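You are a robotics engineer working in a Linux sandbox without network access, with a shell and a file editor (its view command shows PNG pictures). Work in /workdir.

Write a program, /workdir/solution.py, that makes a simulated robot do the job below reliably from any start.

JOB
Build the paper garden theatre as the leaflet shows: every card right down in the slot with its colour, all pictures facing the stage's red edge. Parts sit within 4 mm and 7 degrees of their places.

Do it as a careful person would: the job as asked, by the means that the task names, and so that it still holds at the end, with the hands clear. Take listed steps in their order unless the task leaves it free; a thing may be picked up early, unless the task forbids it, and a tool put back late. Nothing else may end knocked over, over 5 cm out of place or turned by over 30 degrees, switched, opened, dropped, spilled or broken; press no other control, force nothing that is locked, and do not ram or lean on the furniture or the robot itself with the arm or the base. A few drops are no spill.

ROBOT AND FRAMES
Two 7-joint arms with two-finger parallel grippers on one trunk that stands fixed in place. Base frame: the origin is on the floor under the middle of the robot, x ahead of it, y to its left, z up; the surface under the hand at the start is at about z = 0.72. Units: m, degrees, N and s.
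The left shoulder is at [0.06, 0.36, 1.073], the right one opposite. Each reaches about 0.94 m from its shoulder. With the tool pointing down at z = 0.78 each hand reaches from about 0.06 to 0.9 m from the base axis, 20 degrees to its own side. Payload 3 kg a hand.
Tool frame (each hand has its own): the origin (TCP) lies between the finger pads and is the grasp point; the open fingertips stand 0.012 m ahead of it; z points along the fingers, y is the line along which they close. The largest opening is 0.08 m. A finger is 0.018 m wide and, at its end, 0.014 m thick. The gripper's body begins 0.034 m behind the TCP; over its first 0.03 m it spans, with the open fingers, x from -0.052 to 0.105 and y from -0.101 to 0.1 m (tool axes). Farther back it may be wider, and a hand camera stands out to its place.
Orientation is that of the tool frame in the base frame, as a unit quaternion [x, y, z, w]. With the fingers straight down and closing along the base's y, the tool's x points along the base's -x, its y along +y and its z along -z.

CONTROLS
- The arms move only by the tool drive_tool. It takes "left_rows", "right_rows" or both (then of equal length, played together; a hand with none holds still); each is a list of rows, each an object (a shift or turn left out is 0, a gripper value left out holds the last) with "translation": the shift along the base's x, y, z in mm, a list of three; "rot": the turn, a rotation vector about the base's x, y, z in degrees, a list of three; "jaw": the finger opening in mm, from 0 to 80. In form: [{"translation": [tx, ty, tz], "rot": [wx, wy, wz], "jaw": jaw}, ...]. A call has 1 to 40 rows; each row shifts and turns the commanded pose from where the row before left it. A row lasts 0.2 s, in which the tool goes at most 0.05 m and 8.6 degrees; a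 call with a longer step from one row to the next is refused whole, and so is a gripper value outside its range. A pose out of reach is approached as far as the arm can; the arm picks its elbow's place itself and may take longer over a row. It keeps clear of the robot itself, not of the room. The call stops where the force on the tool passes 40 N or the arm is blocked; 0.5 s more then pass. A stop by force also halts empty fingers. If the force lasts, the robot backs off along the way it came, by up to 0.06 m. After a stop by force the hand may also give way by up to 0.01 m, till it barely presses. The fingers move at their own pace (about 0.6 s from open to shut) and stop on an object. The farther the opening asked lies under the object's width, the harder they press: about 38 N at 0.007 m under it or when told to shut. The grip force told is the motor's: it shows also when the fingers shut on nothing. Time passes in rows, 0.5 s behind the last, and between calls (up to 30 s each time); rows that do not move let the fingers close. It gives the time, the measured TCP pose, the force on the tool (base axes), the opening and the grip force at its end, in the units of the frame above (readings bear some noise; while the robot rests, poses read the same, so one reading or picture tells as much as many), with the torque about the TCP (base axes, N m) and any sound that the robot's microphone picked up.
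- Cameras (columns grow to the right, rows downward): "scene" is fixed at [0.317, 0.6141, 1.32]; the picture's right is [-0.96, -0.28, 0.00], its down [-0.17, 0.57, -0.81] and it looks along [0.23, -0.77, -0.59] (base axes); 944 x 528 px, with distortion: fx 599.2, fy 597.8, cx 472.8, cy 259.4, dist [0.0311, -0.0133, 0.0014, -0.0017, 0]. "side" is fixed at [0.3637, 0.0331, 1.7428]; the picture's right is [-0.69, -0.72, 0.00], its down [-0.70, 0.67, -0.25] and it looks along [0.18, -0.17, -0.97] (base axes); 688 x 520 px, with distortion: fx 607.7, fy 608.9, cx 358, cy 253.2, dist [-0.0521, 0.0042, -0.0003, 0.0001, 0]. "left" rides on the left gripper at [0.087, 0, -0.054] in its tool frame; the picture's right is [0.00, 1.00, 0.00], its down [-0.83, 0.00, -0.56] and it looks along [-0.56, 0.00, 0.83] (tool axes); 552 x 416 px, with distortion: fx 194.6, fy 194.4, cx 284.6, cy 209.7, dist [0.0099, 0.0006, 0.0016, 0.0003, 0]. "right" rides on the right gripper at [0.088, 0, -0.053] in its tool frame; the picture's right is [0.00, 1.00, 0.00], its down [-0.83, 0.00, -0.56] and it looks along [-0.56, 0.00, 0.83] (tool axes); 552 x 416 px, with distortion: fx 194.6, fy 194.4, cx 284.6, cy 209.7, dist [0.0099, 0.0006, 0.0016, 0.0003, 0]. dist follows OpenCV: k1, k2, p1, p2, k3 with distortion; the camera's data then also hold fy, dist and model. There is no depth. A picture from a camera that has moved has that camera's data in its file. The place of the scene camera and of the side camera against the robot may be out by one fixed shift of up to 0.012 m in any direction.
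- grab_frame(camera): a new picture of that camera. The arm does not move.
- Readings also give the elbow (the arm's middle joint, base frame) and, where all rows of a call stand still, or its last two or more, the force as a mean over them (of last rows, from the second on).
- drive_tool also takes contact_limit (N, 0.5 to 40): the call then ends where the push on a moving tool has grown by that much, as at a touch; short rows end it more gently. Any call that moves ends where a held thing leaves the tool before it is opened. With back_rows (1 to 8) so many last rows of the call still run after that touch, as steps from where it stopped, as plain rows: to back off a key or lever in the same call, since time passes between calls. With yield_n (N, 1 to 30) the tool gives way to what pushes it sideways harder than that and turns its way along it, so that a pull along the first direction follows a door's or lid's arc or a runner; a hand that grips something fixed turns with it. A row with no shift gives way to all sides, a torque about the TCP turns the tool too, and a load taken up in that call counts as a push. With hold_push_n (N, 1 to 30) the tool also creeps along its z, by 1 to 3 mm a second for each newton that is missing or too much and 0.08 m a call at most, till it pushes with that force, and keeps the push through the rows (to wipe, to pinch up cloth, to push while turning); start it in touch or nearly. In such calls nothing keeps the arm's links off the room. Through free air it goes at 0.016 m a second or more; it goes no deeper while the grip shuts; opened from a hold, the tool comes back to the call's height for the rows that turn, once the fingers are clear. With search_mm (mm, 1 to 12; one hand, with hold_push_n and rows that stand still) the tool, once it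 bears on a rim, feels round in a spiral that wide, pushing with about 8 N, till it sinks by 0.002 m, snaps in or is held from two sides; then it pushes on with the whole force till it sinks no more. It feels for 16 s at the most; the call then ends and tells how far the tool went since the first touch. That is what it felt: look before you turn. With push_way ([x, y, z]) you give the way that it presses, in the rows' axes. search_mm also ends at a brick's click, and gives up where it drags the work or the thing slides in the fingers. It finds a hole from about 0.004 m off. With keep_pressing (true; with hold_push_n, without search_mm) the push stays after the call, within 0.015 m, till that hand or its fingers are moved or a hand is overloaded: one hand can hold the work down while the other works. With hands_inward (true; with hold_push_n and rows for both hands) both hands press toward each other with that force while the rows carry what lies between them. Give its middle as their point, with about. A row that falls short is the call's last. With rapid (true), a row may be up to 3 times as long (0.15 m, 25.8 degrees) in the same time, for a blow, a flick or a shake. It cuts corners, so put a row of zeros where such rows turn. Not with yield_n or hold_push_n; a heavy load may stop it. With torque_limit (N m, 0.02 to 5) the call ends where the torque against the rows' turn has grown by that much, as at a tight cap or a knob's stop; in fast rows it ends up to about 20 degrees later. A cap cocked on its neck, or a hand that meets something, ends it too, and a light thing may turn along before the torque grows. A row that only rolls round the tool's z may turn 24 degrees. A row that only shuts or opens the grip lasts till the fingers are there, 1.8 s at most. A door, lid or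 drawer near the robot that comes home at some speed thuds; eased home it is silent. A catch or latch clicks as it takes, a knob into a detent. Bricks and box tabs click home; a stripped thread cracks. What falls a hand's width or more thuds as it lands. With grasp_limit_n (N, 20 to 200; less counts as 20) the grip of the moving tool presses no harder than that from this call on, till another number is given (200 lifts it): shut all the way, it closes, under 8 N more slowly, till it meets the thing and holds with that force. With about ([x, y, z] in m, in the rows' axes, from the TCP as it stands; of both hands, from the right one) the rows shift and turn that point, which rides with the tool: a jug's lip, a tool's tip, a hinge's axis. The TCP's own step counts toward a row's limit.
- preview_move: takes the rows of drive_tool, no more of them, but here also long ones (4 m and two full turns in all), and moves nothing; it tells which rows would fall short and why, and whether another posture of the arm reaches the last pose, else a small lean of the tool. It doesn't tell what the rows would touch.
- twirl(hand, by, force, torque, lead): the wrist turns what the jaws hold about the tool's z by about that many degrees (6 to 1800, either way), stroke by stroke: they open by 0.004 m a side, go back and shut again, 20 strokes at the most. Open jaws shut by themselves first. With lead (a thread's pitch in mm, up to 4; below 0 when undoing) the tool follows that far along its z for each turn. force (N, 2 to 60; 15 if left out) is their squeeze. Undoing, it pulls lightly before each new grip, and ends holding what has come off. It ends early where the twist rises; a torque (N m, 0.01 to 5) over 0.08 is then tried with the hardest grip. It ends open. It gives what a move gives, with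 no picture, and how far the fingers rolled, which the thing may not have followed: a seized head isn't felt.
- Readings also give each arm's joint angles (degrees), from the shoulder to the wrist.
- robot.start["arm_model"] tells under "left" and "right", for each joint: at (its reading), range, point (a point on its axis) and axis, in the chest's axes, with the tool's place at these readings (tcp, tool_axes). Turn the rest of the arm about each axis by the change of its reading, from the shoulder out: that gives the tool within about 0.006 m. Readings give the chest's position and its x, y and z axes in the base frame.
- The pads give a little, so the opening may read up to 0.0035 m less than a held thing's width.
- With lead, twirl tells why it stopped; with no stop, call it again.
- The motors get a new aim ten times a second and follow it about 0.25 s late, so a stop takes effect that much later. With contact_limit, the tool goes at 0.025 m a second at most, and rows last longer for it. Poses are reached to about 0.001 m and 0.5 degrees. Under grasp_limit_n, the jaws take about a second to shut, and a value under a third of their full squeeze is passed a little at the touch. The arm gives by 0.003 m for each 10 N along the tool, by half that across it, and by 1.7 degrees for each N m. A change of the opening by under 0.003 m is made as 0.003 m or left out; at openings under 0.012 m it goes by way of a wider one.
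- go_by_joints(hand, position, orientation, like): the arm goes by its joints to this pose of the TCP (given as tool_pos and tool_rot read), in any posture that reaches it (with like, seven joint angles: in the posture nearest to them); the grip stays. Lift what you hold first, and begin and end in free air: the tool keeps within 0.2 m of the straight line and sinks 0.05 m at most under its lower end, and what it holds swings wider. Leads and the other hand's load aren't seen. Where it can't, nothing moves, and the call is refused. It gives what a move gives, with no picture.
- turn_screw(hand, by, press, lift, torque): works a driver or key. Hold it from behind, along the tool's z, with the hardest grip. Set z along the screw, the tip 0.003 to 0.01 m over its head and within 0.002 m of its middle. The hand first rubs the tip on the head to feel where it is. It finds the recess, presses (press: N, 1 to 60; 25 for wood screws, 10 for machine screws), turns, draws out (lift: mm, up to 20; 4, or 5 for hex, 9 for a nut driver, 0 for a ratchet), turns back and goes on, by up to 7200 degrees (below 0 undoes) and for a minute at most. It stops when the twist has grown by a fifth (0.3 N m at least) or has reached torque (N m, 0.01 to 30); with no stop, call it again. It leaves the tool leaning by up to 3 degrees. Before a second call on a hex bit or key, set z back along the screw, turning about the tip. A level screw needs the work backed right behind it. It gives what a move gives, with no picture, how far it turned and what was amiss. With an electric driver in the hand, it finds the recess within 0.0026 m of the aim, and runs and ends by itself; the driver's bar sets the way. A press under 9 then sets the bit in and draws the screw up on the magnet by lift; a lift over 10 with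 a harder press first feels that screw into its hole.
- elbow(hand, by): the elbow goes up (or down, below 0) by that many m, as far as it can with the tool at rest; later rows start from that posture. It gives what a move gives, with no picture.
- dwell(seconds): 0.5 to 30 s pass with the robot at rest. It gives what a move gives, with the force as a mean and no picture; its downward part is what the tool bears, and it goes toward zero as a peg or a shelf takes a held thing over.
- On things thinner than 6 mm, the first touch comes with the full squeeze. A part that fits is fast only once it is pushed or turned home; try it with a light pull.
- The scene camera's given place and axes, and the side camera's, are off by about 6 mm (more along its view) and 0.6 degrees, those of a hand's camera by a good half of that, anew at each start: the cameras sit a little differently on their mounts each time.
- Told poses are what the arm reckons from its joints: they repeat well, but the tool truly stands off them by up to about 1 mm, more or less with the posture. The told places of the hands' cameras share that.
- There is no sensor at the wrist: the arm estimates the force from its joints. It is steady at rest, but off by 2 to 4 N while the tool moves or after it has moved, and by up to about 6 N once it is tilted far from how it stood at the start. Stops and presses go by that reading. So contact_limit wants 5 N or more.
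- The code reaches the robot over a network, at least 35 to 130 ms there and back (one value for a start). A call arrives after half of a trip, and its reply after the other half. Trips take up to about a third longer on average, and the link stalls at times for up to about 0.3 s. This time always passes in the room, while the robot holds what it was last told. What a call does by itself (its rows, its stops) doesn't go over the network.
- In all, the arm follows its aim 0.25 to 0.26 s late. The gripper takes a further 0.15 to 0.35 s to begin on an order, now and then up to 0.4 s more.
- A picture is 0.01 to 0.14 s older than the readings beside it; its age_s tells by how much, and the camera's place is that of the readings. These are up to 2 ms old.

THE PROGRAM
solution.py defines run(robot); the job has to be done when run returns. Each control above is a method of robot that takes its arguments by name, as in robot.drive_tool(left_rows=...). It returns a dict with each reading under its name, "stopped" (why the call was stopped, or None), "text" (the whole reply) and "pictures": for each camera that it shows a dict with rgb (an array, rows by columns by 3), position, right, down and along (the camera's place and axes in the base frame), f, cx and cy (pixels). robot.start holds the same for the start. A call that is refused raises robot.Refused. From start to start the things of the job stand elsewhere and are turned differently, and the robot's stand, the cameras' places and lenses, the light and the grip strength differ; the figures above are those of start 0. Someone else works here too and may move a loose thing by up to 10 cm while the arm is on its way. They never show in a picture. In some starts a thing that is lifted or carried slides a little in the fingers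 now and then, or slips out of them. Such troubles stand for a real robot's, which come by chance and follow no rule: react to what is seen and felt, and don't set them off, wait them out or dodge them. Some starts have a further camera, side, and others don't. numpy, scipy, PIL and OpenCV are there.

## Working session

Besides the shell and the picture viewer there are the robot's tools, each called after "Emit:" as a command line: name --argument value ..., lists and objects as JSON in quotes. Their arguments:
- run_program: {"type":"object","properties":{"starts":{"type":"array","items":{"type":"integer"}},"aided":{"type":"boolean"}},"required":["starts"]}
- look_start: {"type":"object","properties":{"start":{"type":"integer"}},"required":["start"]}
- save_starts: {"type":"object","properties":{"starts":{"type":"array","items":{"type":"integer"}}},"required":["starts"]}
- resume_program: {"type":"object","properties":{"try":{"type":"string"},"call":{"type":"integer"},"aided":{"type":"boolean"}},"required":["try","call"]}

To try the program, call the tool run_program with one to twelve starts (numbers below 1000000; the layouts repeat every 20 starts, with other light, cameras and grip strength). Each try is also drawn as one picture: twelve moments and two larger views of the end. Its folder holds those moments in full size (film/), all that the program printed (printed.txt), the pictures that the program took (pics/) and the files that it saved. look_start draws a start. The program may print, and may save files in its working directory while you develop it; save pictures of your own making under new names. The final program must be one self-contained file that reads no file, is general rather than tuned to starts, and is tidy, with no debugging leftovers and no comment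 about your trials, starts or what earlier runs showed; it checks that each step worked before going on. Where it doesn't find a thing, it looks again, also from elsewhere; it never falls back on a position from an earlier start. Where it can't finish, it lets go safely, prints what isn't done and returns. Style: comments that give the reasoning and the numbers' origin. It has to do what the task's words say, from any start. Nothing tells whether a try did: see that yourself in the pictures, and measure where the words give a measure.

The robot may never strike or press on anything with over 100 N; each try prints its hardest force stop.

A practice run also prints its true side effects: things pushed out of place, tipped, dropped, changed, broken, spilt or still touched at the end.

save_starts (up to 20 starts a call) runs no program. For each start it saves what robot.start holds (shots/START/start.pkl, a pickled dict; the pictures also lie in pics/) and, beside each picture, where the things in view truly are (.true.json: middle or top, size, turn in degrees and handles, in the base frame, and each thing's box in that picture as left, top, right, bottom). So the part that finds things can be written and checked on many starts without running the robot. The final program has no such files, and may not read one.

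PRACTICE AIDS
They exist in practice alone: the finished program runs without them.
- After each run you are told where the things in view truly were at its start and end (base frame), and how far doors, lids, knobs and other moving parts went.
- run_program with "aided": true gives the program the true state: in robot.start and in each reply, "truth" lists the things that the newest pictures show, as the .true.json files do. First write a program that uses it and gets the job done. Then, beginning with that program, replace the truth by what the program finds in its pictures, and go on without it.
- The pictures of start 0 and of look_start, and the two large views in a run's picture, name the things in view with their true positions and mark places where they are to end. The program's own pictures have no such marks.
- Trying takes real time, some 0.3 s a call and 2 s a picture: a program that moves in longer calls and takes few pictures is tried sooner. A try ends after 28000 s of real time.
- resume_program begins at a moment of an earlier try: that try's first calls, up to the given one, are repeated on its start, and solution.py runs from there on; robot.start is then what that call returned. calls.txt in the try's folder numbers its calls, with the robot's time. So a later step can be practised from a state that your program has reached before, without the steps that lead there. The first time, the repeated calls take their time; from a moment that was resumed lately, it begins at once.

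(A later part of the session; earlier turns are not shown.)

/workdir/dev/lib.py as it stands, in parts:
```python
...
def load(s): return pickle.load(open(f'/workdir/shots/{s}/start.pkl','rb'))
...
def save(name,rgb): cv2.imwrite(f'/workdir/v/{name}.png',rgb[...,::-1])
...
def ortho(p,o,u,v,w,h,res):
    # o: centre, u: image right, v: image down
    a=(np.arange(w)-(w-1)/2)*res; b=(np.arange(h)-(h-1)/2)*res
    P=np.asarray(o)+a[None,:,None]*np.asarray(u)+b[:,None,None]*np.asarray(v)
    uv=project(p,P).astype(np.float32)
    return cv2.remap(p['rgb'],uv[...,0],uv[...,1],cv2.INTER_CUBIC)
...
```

Emit:
run_program --starts '[0]' --aided true

```text
start 0: the program ran to its end; ended at 64 s after 69 calls; force stops 0; side effects: none; picture: runs/003_start0/film.png
truly, at the start (base frame, m): card rose middle [0.465, -0.26, 0.756], turned -90.0 degrees; card tulip middle [0.465, -0.328, 0.757], turned -90.0 degrees; card daisy middle [0.465, -0.396, 0.757], turned -90.0 degrees; card lupin middle [0.465, -0.464, 0.758], turned -90.0 degrees; card toadstool middle [0.54, -0.26, 0.75], turned -90.0 degrees; card bird middle [0.54, -0.328, 0.753], turned -90.0 degrees; card butterfly middle [0.54, -0.396, 0.756], turned -90.0 degrees; card watering can middle [0.54, -0.464, 0.747], turned -90.0 degrees; card clipped tree middle [0.615, -0.26, 0.758], turned -90.0 degrees; card gate middle [0.615, -0.328, 0.749], turned -90.0 degrees; card backdrop middle [0.692, 0.08, 0.782], turned -90.0 degrees; card arch middle [0.518, 0.08, 0.782], turned -90.0 degrees; card arch middle [0.634, 0.08, 0.782], turned -90.0 degrees; card arch middle [0.46, 0.08, 0.782], turned -90.0 degrees; card arch middle [0.576, 0.08, 0.782], turned -90.0 degrees; card comb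 middle [0.58, 0.195, 0.742], turned 0.0 degrees
truly, at the end (base frame, m): card rose middle [0.465, -0.26, 0.756], turned -90.0 degrees; card tulip middle [0.465, -0.328, 0.757], turned -90.0 degrees; card daisy middle [0.465, -0.396, 0.757], turned -90.0 degrees; card lupin middle [0.465, -0.464, 0.758], turned -90.0 degrees; card toadstool middle [0.54, -0.26, 0.75], turned -90.0 degrees; card bird middle [0.54, -0.328, 0.753], turned -90.0 degrees; card butterfly middle [0.54, -0.396, 0.756], turned -90.0 degrees; card watering can middle [0.54, -0.464, 0.747], turned -90.0 degrees; card clipped tree middle [0.615, -0.26, 0.758], turned -90.0 degrees; card gate middle [0.615, -0.328, 0.749], turned -90.0 degrees; card backdrop middle [0.692, 0.08, 0.782], turned -90.0 degrees; card arch middle [0.518, 0.08, 0.782], turned -90.0 degrees; card arch middle [0.634, 0.08, 0.782], turned -90.0 degrees; card arch middle [0.46, 0.08, 0.782], turned -90.0 degrees; card arch middle [0.576, 0.08, 0.782], turned -90.0 degrees; card comb middle [0.58, 0.195, 0.742], turned 0.0 degrees
 -0.2] [-0.1142  0.2442 -0.01  ] F [-2.7, -0.4, -0.4] w 0.08 None t 37.7 []
right to [ 0.52 -0.29  0.82] err [-0.2 -0.4 -0.4] [ 0.2383 -0.2125 -0.0942] F [-0.2, 0.9, -0.7] w 0.08 None t 39.9 []
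right to [ 0.59 -0.29  0.81] err [-0.1 -0.3  0.6] [-0.2284  0.13   -0.02  ] F [-0.8, 0.5, -0.1] w 0.08 None t 41.6 []
right to [ 0.64 -0.43  0.81] err [0.6 1.9 0.2] [-0.0398 -0.1487  0.2256] F [-2.0, -0.6, -0.1] w 0.08 None t 43.9 []
right to [ 0.655 -0.43   0.77 ] err [-0.1 -0.9  0. ] [ 0.0398  0.077  -0.2257] F [-2.6, -0.1, 1.5] w 0.08 None t 45.6 []
right to [ 0.6 -0.4  0.9] err [-0.2 -0.3 -0.2] [ 0.4584 -0.2292  0.1146] F [-0.5, 0.7, -2.3] w 0.08 None t 47.0 []
right to [ 0.45 -0.4   1.  ] err [0.1 0.3 0.1] [-0.4584  0.     -0.2292] F [0.6, 0.1, -1.8] w 0.08 None t 48.8 []
left to [0.58 0.28 0.9 ] err [-0.2  0.6 -0.4] [ 0.     -0.1621 -0.1621] F [-1.4, 1.5, 0.9] w 0.08 None t 51.7 []
left to [0.58 0.27 0.8 ] err [0.1 0.1 0.8] [ 0.1296 -0.1737 -0.0517] F [-1.6, -0.9, 0.9] w 0.08 None t 53.0 []
left to [0.58  0.265 0.77 ] err [-0.2  0.4 -0.5] [-0.084  -0.009   0.3341] F [-1.8, 3.2, -0.6] w 0.08 None t 54.0 []
left to [0.58 0.22 0.9 ] err [-0.3 -0.8  0.7] [-0.2431  0.081  -0.    ] F [-1.7, -0.5, 1.1] w 0.08 None t 55.5 []
left to [0.58 0.1  0.9 ] err [ 0.3  1.5 -0.7] [ 0.081   0.2429 -0.4049] F [-0.8, 0.7, -0.2] w 0.08 None t 57.5 []
left to [0.5  0.08 0.9 ] err [-0.1 -0.5  0.1] [0.     0.     0.1146] F [1.0, 0.6, 0.6] w 0.08 None t 60.5 []
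left to [0.41 0.08 0.88] err [-0.2 -0.6  0.2] [ 0.1146  0.     -0.1146] F [-1.1, 1.3, 1.6] w 0.08 None t 62.4 []
left to [0.41 0.08 0.79] err [-0.1 -0.2  1.1] [0.     0.2036 0.    ] F [-1.7, 1.2, -0.3] w 0.08 None t 64.4 []
clock: 64.4
left_tool_pos: [0.4099, 0.0798, 0.7911]
left_tool_rot: [0.0, 0.966, 0.0, 0.257]
left_wrist_force: [-1.7, 1.2, -0.3]
left_wrist_torque: [-0.12, -0.29, -0.02]
left_grip_width: 0.08
left_gripper_force: 0.1
left_joint angles: [106.9, 50.6, -68.0, 147.9, -60.1, -24.4, 118.7]
left_elbow: [0.0571, 0.085, 1.2499]
right_tool_pos: [0.4493, -0.4006, 0.9999]
right_tool_rot: [0.002, 1.0, -0.004, -0.001]
right_wrist_force: [-1.1, -0.1, 0.2]
right_wrist_torque: [0.02, 0.0, 0.02]
right_grip_width: 0.08
right_gripper_force: 0.0
right_joint angles: [-119.9, 47.4, 116.5, 149.2, -46.6, 65.9, 30.1]
right_elbow: [0.0199, -0.5771, 1.314]
left joints allow a turn about the tool's z of: [340.0, -130.0]
chest position: [-0.0003, -0.0002, 1.0732]
chest axes: [[1.0, 0.0, 0.0003], [0.0, 1.0, 0.0002], [-0.0003, -0.0002, 1.0]]
```

```bash
cd /workdir; ls runs/003_start0 runs/003_start0/*/ | head -120 | tr '\n' ' '; head -60 runs/003_start0/printed.txt; head runs/003_start0/calls.txt
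```

```text
runs/003_start0: calls.txt film film.png l0.pkl l1.pkl l2.pkl l3.pkl l4.pkl l5.pkl l6.pkl l7.pkl leaf00.pkl leaf01.pkl leaf02.pkl leaf10.pkl leaf11.pkl leaf12.pkl leaf20.pkl leaf21.pkl leaf22.pkl pics printed.txt r0.pkl r1.pkl r10.pkl r11.pkl r12.pkl r13.pkl r14.pkl r2.pkl r3.pkl r4.pkl r5.pkl r6.pkl r7.pkl r8.pkl r9.pkl solution.py  runs/003_start0/film/: 00_0s.png 01_6s.png 02_12s.png 03_18s.png 04_26s.png 05_32s.png 06_38s.png 07_44s.png 08_52s.png 09_57s.png 10_64s.png 11_64s.png  runs/003_start0/pics/: 000_left.json 000_left.png 000_right.json 000_right.png 000_scene.json 000_scene.png 000_side.json 000_side.png 005_right.json 005_right.png 007_right.json 007_right.png 009_right.json 009_right.png 011_right.json 011_right.png 014_right.json 014_right.png 016_right.json 016_right.png 018_right.json 018_right.png 020_right.json 020_right.png 022_right.json 022_right.png 026_right.json 026_right.png 028_right.json 028_right.png 030_right.json 030_right.png 032_right.json 032_right.png 035_right.json 035_right.png 037_right.json 037_right.png 039_right.json 039_right.png 042_right.json 042_right.png 044_right.json 044_right.png 046_right.json 046_right.png 049_right.json 049_right.png 051_right.json 051_right.png 053_right.json 053_right.png 056_right.json 056_right.png 058_right.json 058_right.png 063_left.json 063_left.png 065_left.json 065_left.png 067_left.json 067_left.png 069_left.json 069_left.png 072_left.json [-0.2403 -0.9707  0.    ] [ 0.9707 -0.2403  0.    ] [ 0.5568 -0.1378  0.8192] [-0.7952  0.1968  0.5736]
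left to [0.5  0.4  1.05] err [-0.3 -0.8 -0.1] [-0.2292 -0.2292  0.1146] F [-0.7, 1.0, 1.8] w 0.08 None t 2.0 []
clock: 2.0
left_tool_pos: [0.4997, 0.3992, 1.0499]
left_tool_rot: [-0.001, 1.0, -0.002, 0.002]
left_wrist_force: [-0.7, 1.0, 1.8]
left_wrist_torque: [-0.1, -0.35, 0.08]
left_grip_width: 0.08
left_gripper_force: 0.0
left_joint angles: [-1.3, -16.9, -3.7, 140.3, -1.1, 56.5, -4.2]
left_elbow: [0.0471, 0.3648, 1.399]
right_tool_pos: [0.4546, -0.3543, 1.0213]
right_tool_rot: [0.0, 1.0, 0.0, 0.001]
right_wrist_force: [-1.8, 0.0, -0.8]
right_wrist_torque: [-0.08, -0.14, 0.07]
right_grip_width: 0.08
right_gripper_force: 0.0
right_joint angles: [-1.4, -23.3, 2.2, 150.6, 1.1, 52.5, -0.1]
right_elbow: [0.0111, -0.356, 1.3959]
left joints allow a turn about the tool's z of: [250.0, -130.0]
chest position: [0.0001, -0.0001, 1.0732]
chest axes: [[1.0, 0.0, -0.0001], [0.0, 1.0, 0.0001], [0.0001, -0.0001, 1.0]]
right to [ 0.6 -0.3  1. ] err [ 0.6 -0.1 -0.6] [-0.0719  0.0047 -0.0267] F [-2.0, 0.3, -0.9] w 0.08 None t 3.7 []
clear 0.04977528025387598
right to [ 0.8995 -0.3109  0.9798] err [-0.5253  0.1638  0.8573] [-0.1256  0.2343 -0.1732] F [-2.4, -1.5, -1.1] w 0.08 None t 5.9 []
clear 0.04977528025387595
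right to [ 0.9332 -0.175   0.9798] err [-2.5667 -5.4342 -0.0427] [ 0.1763 -0.2785 -0.1938] F [-1.8, -1.3, -1.1] w 0.08 None t 7.9 []
clear 0.04977528025387594
right to [ 0.9668 -0.0391  0.9798] err [ -37.0081 -138.2321   -0.8427] [ 0.1604 -0.1651 -0.0875] F [-2.0, -2.4, -1.8] w 0.08 None t 9.0 []
clear 0.04977528025387595
right to [ 0.9195 -0.0274  0.9102] err [   8.0174 -139.1475   62.6852] [ 0.2736 -0.1489 -0.0446] F [-0.8, -1.8, 0.2] w 0.08 None t 10.0 []
clear 0.04977528025387597
right to [ 0.8858 -0.1633  0.9102] err [-1.3412 -0.0495  0.7852] [ 0.1469 -0.2749 -0.0839] F [-2.2, -1.8, -0.1] w 0.08 None t 11.6 []
clear 0.04977528025387599
right to [ 0.8522 -0.2991  0.9102] err [ 0.5002  0.5484 -0.7148] [0.1747 0.1977 0.025 ] F [-1.4, 0.1, 0.1] w 0.08 None t 13.0 []
clear 0.0762468089808969
right to [ 0.7957 -0.2852  0.8733] err [ 0.1691 -0.9304  0.0138] [-0.5418 -0.1909 -0.1507] F [-0.6, -0.5, 0.4] w 0.08 None t 14.0 []
clear 0.07624680898089688
right to [ 0.8294 -0.1493  0.8733] err [ 0.2277  0.2716 -0.0862] [ 0.0272  0.3272 -0.2573] F [-2.5, 0.2, 0.7] w 0.08 None t 15.4 []
clear 0.07624680898089674
right to [ 0.8414 -0.1007  0.8733] err [-0.1871  0.5367  0.5138] [ 0.2793 -0.0382  0.4208] F [-1.0, -2.2, 1.2] w 0.08 None t 16.4 []
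right to [ 0.6  -0.2   0.95] err [-0.3 -1.  -0.8] [-0.1146 -0.2292 -0.3438] F [-0.4, 0.3, -0.4] w 0.08 None t 18.4 []
right to [ 0.58 -0.12  0.85] err [0.2 0.5 0.5] [-0.3438 -0.1146  0.1146] F [-2.3, -1.1, -0.1] w 0.08 None t 19.8 []
right to [ 0.56 -0.12  0.8 ] err [0.2 0.1 0.5] [0.2656 0.3944 0.1859] F [-2.3, 0.4, -0.2] w 0.08 None t 21.0 []
right to [ 0.6  -0.13  0.82] err [-0.2 -0.4 -0.2] [ 0.1917 -0.0929 -0.17  ] F [-0.5, 1.0, -0.8] w 0.08 None t 22.0 []
right to [ 0.6  -0.13  0.9 ] err [-0.1  0.2 -0.1] [-0.0514  0.1285  0.2509] F [-0.7, 1.9, 0.2] w 0.08 None t 23.2 []
right to [ 0.6  -0.14  0.85] err [-0.2 -0.6 -0.2] [ 0.      0.     -0.1621] F [-0.4, 0.2, -0.1] w 0.08 None t 26.2 []
right to [ 0.6  -0.14  0.8 ] err [ 0.   0.5 -0.7] [-0.081   0.081  -0.3242] F [-1.3, -1.7, -0.4] w 0.08 None t 27.2 []
right to [ 0.6  -0.3   0.85] err [ 0.1 -0.6 -0.3] [ 0.1621 -0.1621 -0.1621] F [-1.8, -0.4, -0.1] w 0.08 None t 29.1 []
right to [ 0.5  -0.3   0.83] err [ 1.1 -0.6  1.1] [ 0.1146 -0.2292  0.2292] F [0.8, 0.6, 0.1] w 0.08 None t 32.1 []
right to [ 0.44 -0.29  0.8 ] err [-0.8 -0.6 -0.5] [ 0.1327  0.077  -0.0929] F [-0.3, -0.6, -0.7] w 0.08 None t 34.9 []
right to [ 0.44 -0.43  0.8 ] err [ 0.   0.5 -0.2] [-0.1327  0.077   0.0929] F [-1.8, 1.1, -0.5] w 0.08 None t 36.5 []
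right to [ 0.52 -0.43  0.82] err [ 0.3  0.1 -0.2] [-0.1142  0.2442 -0.01  ] F [-2.7, -0.4, -0.4] w 0.08 None t 37.7 []
right to [ 0.52 -0.29  0.82] err [-0.2 -0.4 -0.4] [ 0.2383 -0.2125 -0.0942] F [-0.2, 0.9, -0.7] w 0.08 None t 39.9 []
right to [ 0.59 -0.29  0.81] err [-0.1 -0.3  0.6] [-0.2284  0.13   -0.02  ] F [-0.8, 0.5, -0.1] w 0.08 None t 41.6 []
right to [ 0.64 -0.43  0.81] err [0.6 1.9 0.2] [-0.0398 -0.1487  0.2256] F [-2.0, -0.6, -0.1] w 0.08 None t 43.9 []
right to [ 0.655 -0.43   0.77 ] err [-0.1 -0.9  0. ] [ 0.0398  0.077  -0.2257] F [-2.6, -0.1, 1.5] w 0.08 None t 45.6 []
right to [ 0.6 -0.4  0.9] err [-0.2 -0.3 -0.2] [ 0.4584 -0.2292  0.1146] F [-0.5, 0.7, -2.3] w 0.08 None t 47.0 []
right to [ 0.45 -0.4   1.  ] err [0.1 0.3 0.1] [-0.4584  0.     -0.2292] F [0.6, 0.1, -1.8] w 0.08 None t 48.8 []
left to [0.58 0.28 0.9 ] err [-0.2  0.6 -0.4] [ 0.     -0.1621 -0.1621] F [-1.4, 1.5, 0.9] w 0.08 None t 51.7 []
1 2.0 s drive_tool
2 3.7 s drive_tool
3 5.9 s drive_tool
4 5.9 s grab_frame
5 7.9 s drive_tool
6 8.0 s grab_frame
7 9.0 s drive_tool
8 9.1 s grab_frame
9 10.0 s drive_tool
10 10.3 s grab_frame
```

```bash
cd /workdir; python3 -c "
import sys; sys.path.insert(0,'dev')
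from lib import *
L=lambda n:pickle.load(open(f'runs/003_start0/{n}.pkl','rb'))
bl=np.array([0.866,0.058,0.72]); u=np.array([-0.2403,-0.9707,0]); up=np.array([0.5568,-0.1378,0.8192])
a=ortho(L('leaf00'),bl+u*0.315+up*0.2,u,-up,950,800,0.00023)
b=ortho(L('leaf01'),bl+u*0.15+up*0.2,u,-up,950,800,0.00023)
c=ortho(L('leaf12'),bl+u*0.315+up*0.1,u,-up,950,800,0.00023)
d=ortho(L('leaf22'),bl+u*0.11+up*0.1,u,-up,950,800,0.00023)
save('a',np.vstack([np.hstack([b,a]),np.hstack([d,c])]))
"
```

```text
(no output)
```

View /workdir/v/a.png

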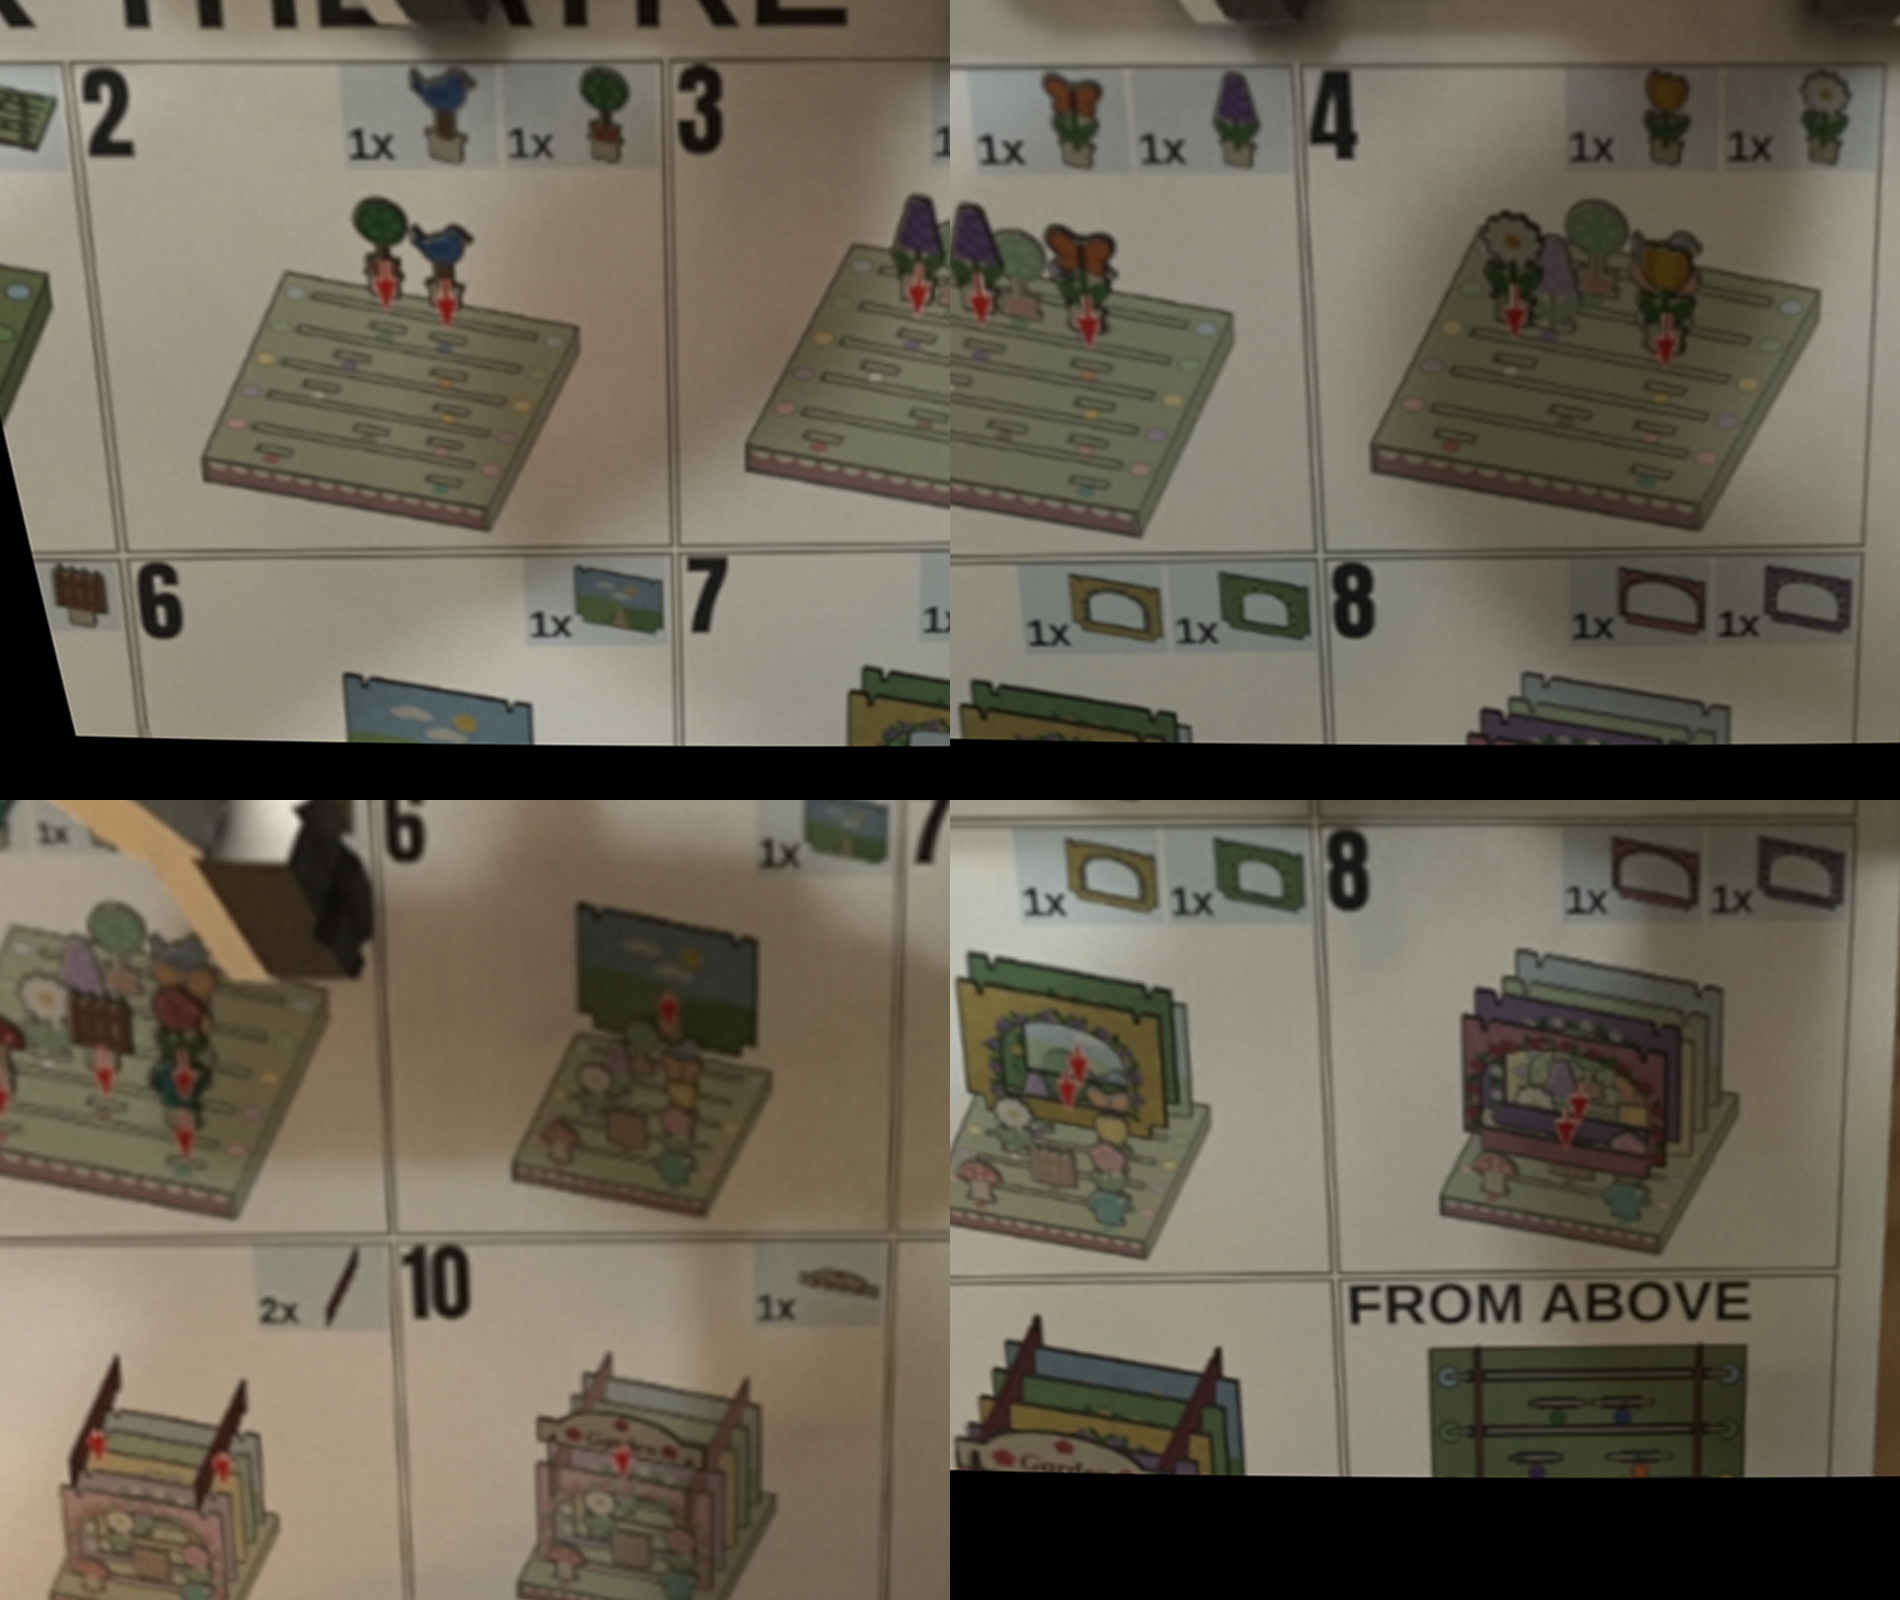

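```bash
cd /workdir; python3 -c "
import sys; sys.path.insert(0,'dev')
from lib import *
L=lambda n:pickle.load(open(f'runs/003_start0/{n}.pkl','rb'))
bl=np.array([0.866,0.058,0.72]); u=np.array([-0.2403,-0.9707,0]); up=np.array([0.5568,-0.1378,0.8192])
c=ortho(L('leaf20'),bl+u*0.315+up*0.055,u,-up,1400,700,0.00016)
save('a',c)
save('b',np.vstack([np.hstack([cv2.resize(L(n)['rgb'],None,fx=1.7,fy=1.7,interpolation=cv2.INTER_CUBIC) for n in r]) for r in (('r1','r5'),('r8','r14'))]))
save('c',np.vstack([np.hstack([cv2.resize(L(n)['rgb'],None,fx=1.7,fy=1.7,interpolation=cv2.INTER_CUBIC) for n in r]) for r in (('l1','l2'),('l4','l7'))]))
"
```

```text
(no output)
```

View /workdir/v/a.png

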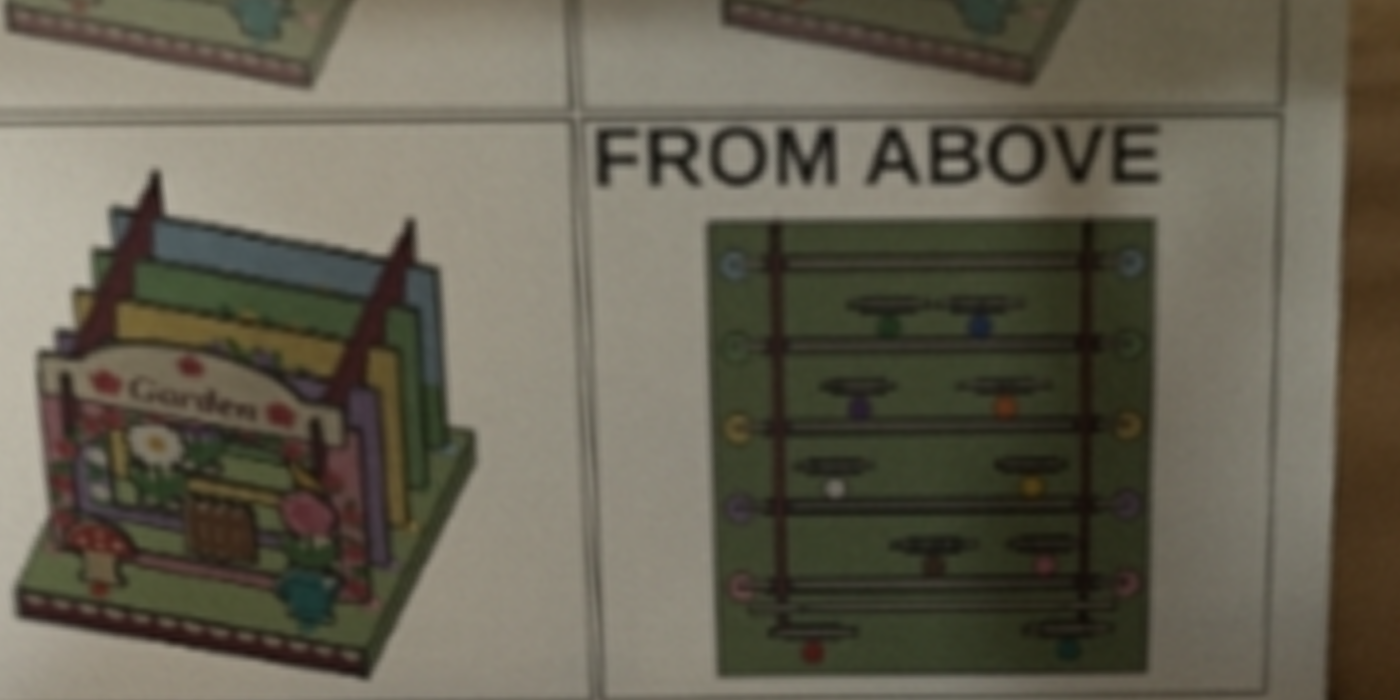

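View /workdir/v/b.png

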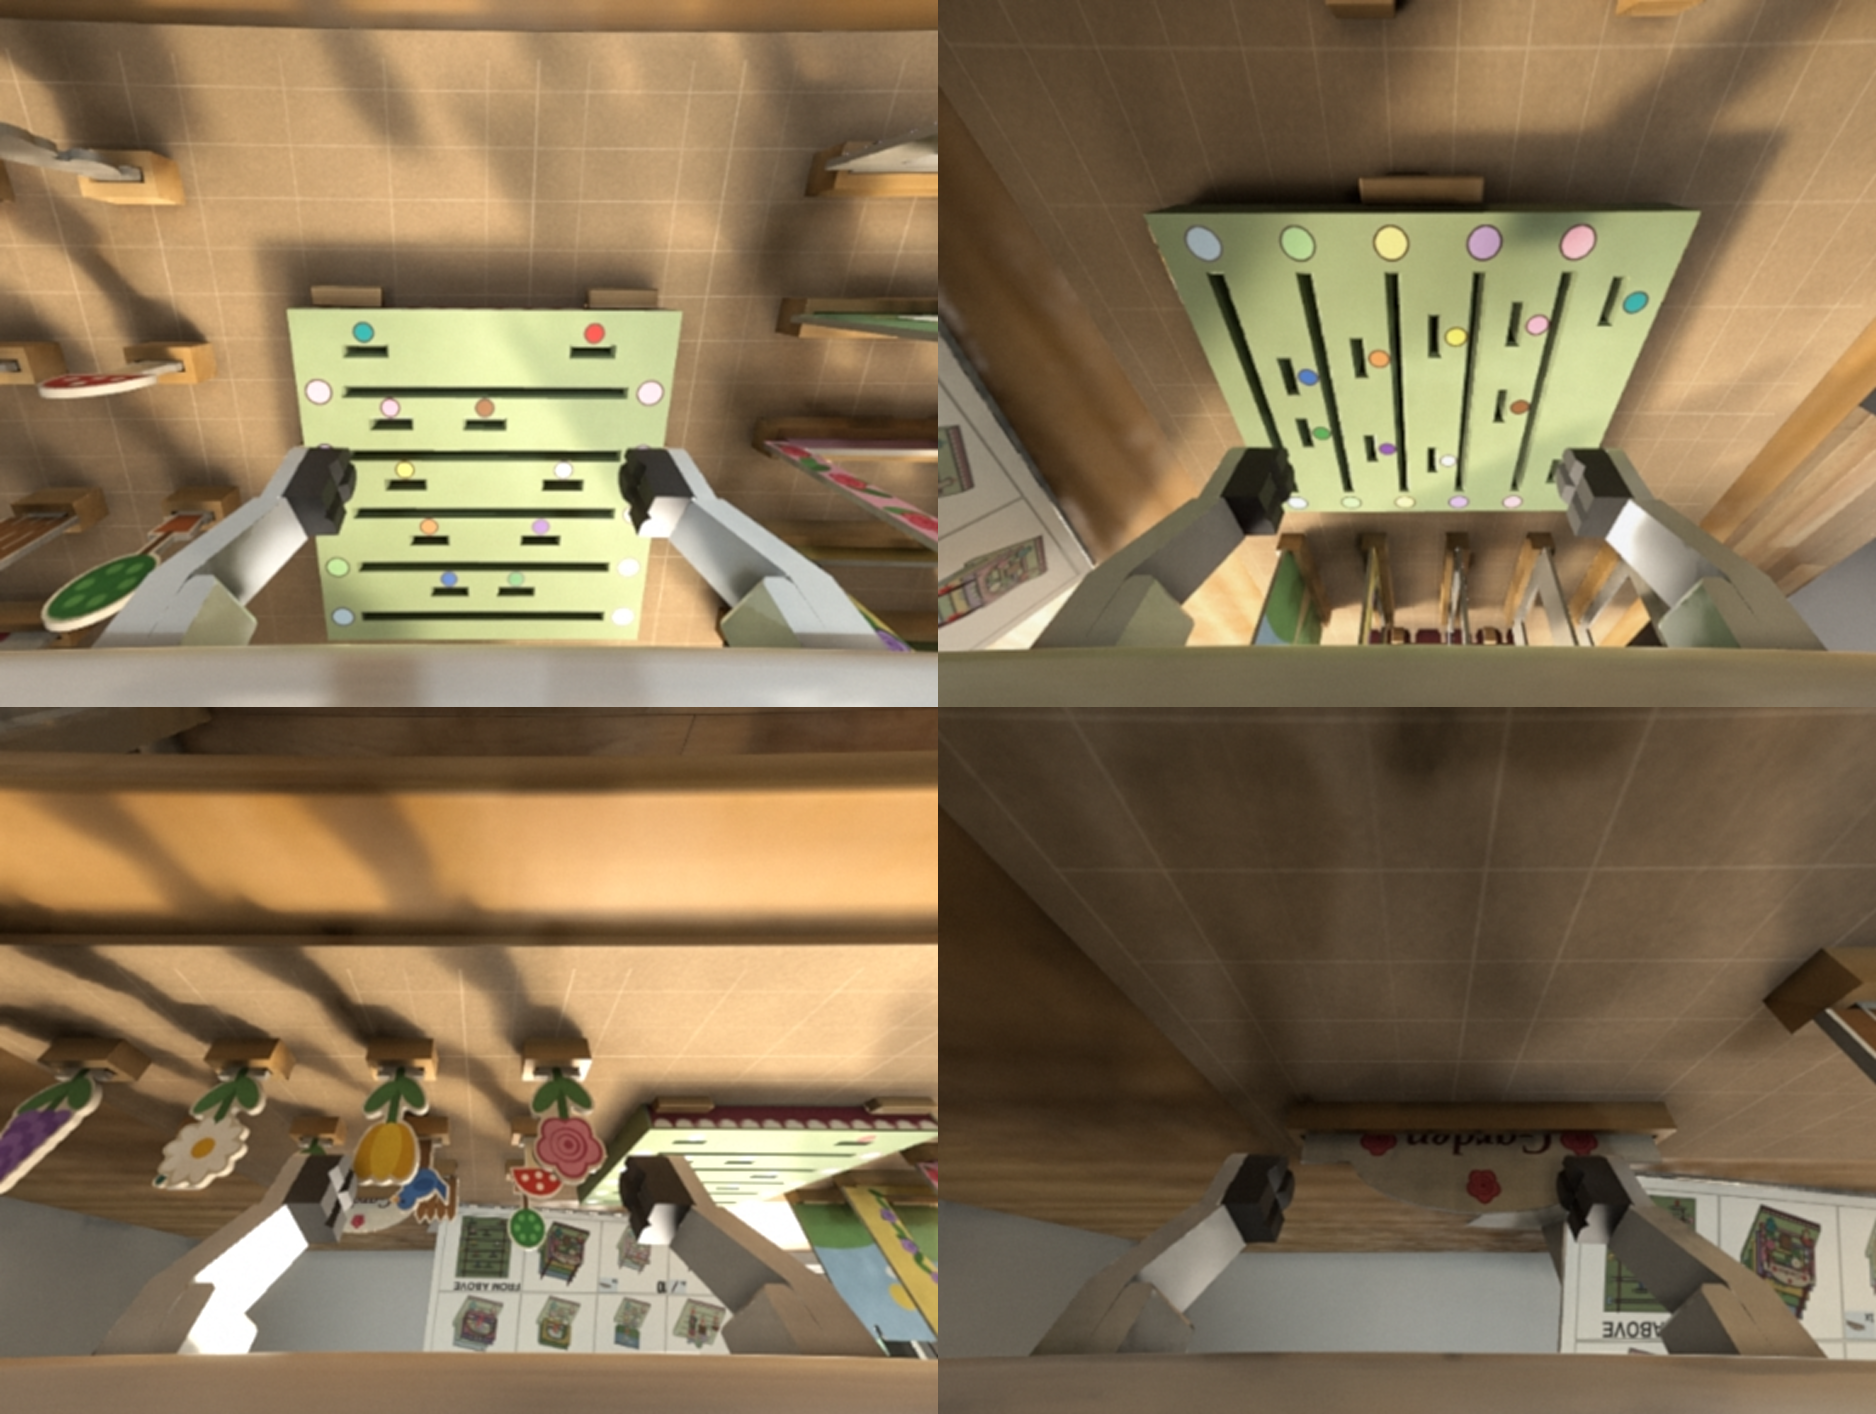

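View /workdir/v/c.png

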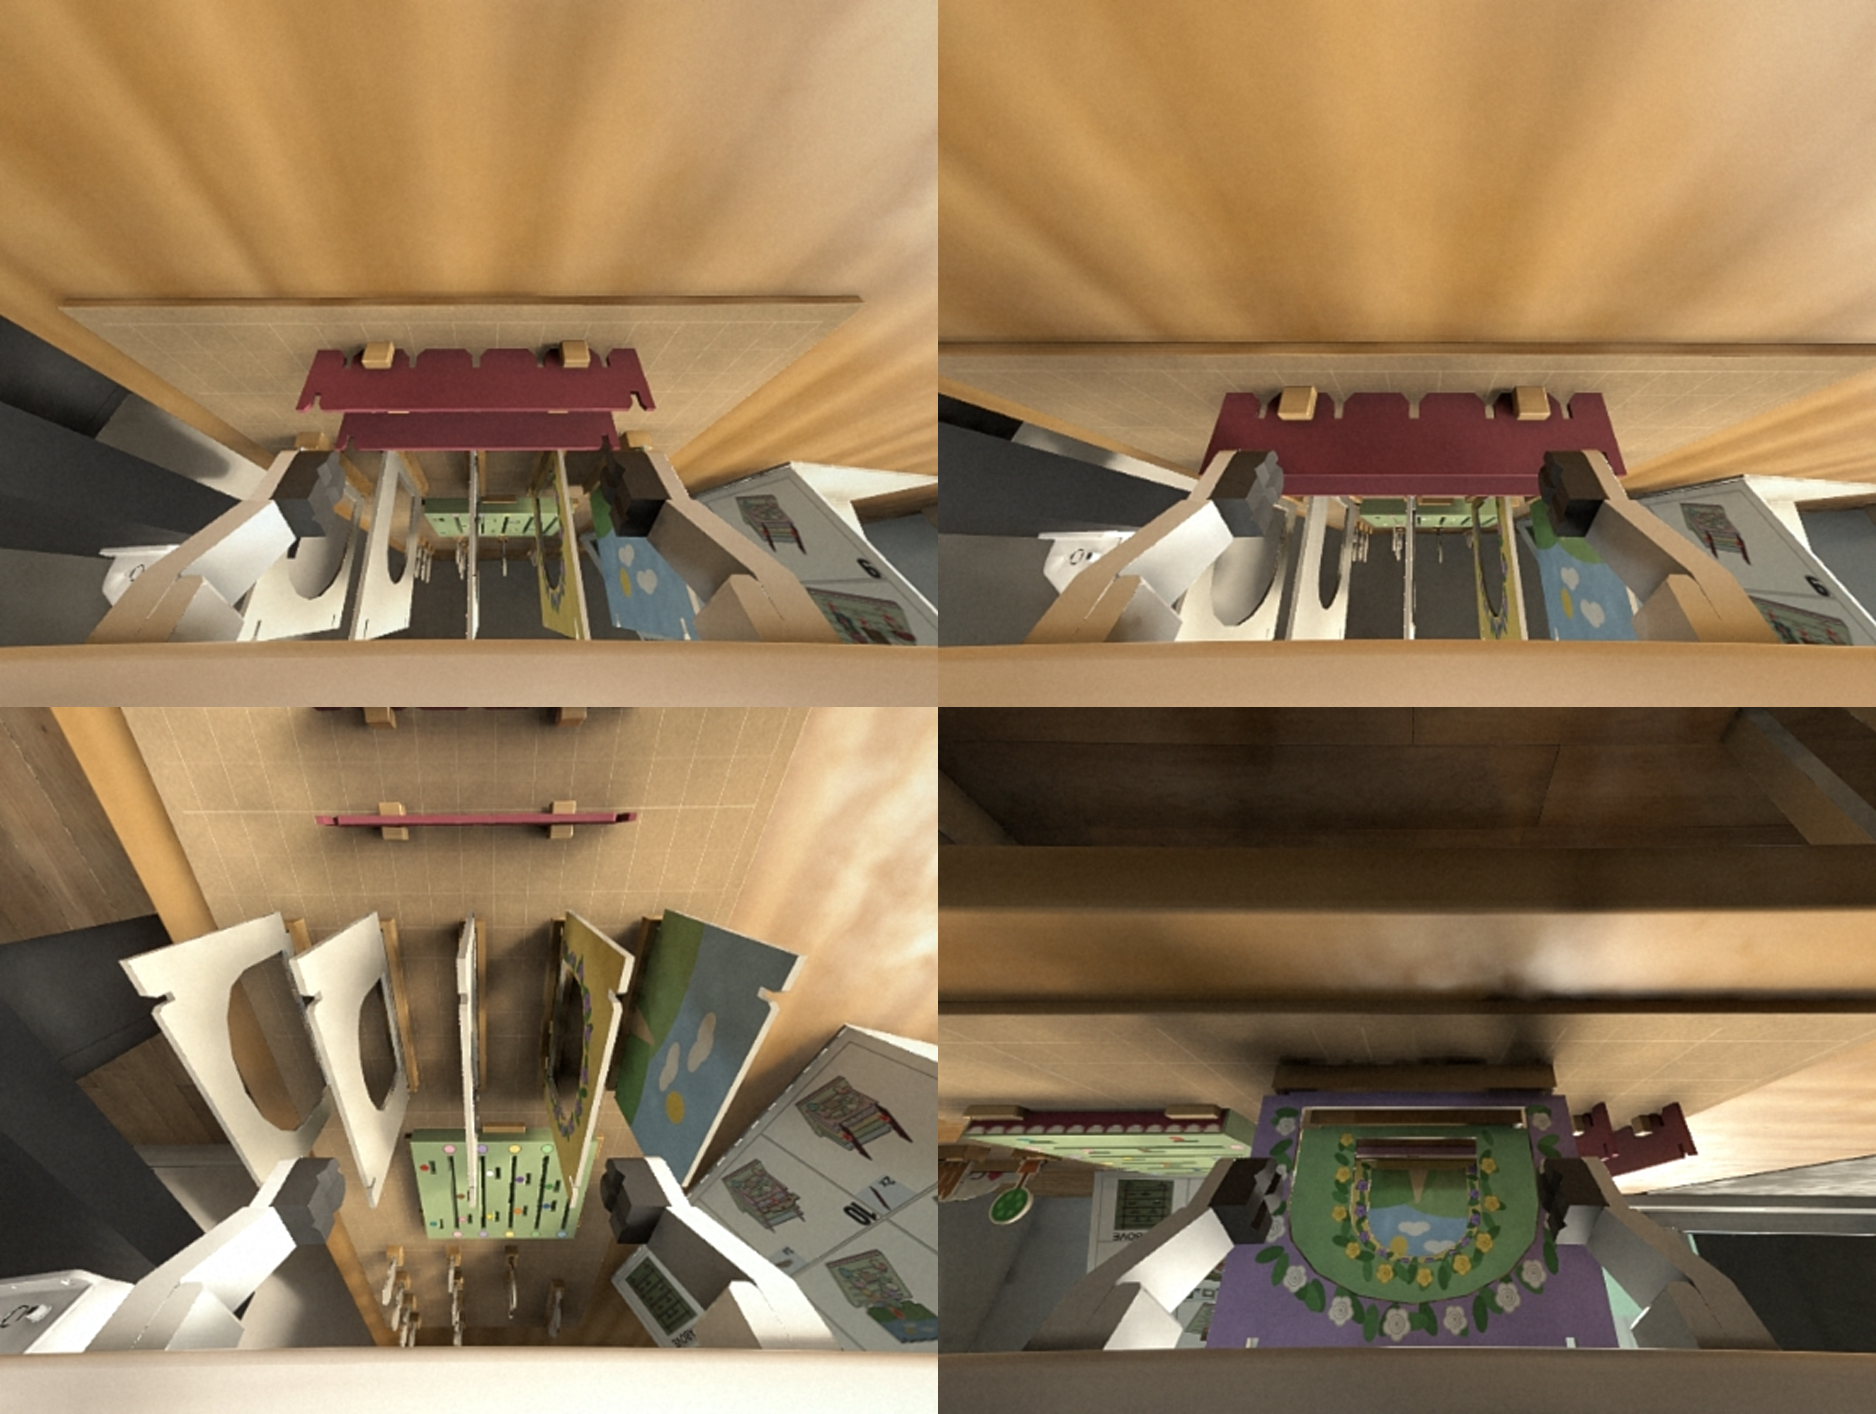

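```bash
cd /workdir; cat > dev/m1.py <<'E'
import sys; sys.path.insert(0,'dev')
from lib import *
L=lambda n:pickle.load(open(f'runs/003_start0/{n}.pkl','rb'))
ims=[]
for n in ('r0','r2','r3','r4','r5','r1'):
    p=L(n); print(n,p['position'],p['along'],p['tool_pos'],p['tool_rot'])
    ims.append(ortho(p,[0.6,-0.12,0.74],[0,-1,0],[-1,0,0],500,500,0.0004))
save('a',np.vstack([np.hstack(ims[:3]),np.hstack(ims[3:])]))
print(L('r0')['truth'][:2])
E
python3 dev/m1.py
```

```text
Traceback (most recent call last):
  File "/workdir/dev/m1.py", line 6, in <module>
    p=L(n); print(n,p['position'],p['along'],p['tool_pos'],p['tool_rot'])
                                             ~^^^^^^^^^^^^
KeyError: 'tool_pos'
```

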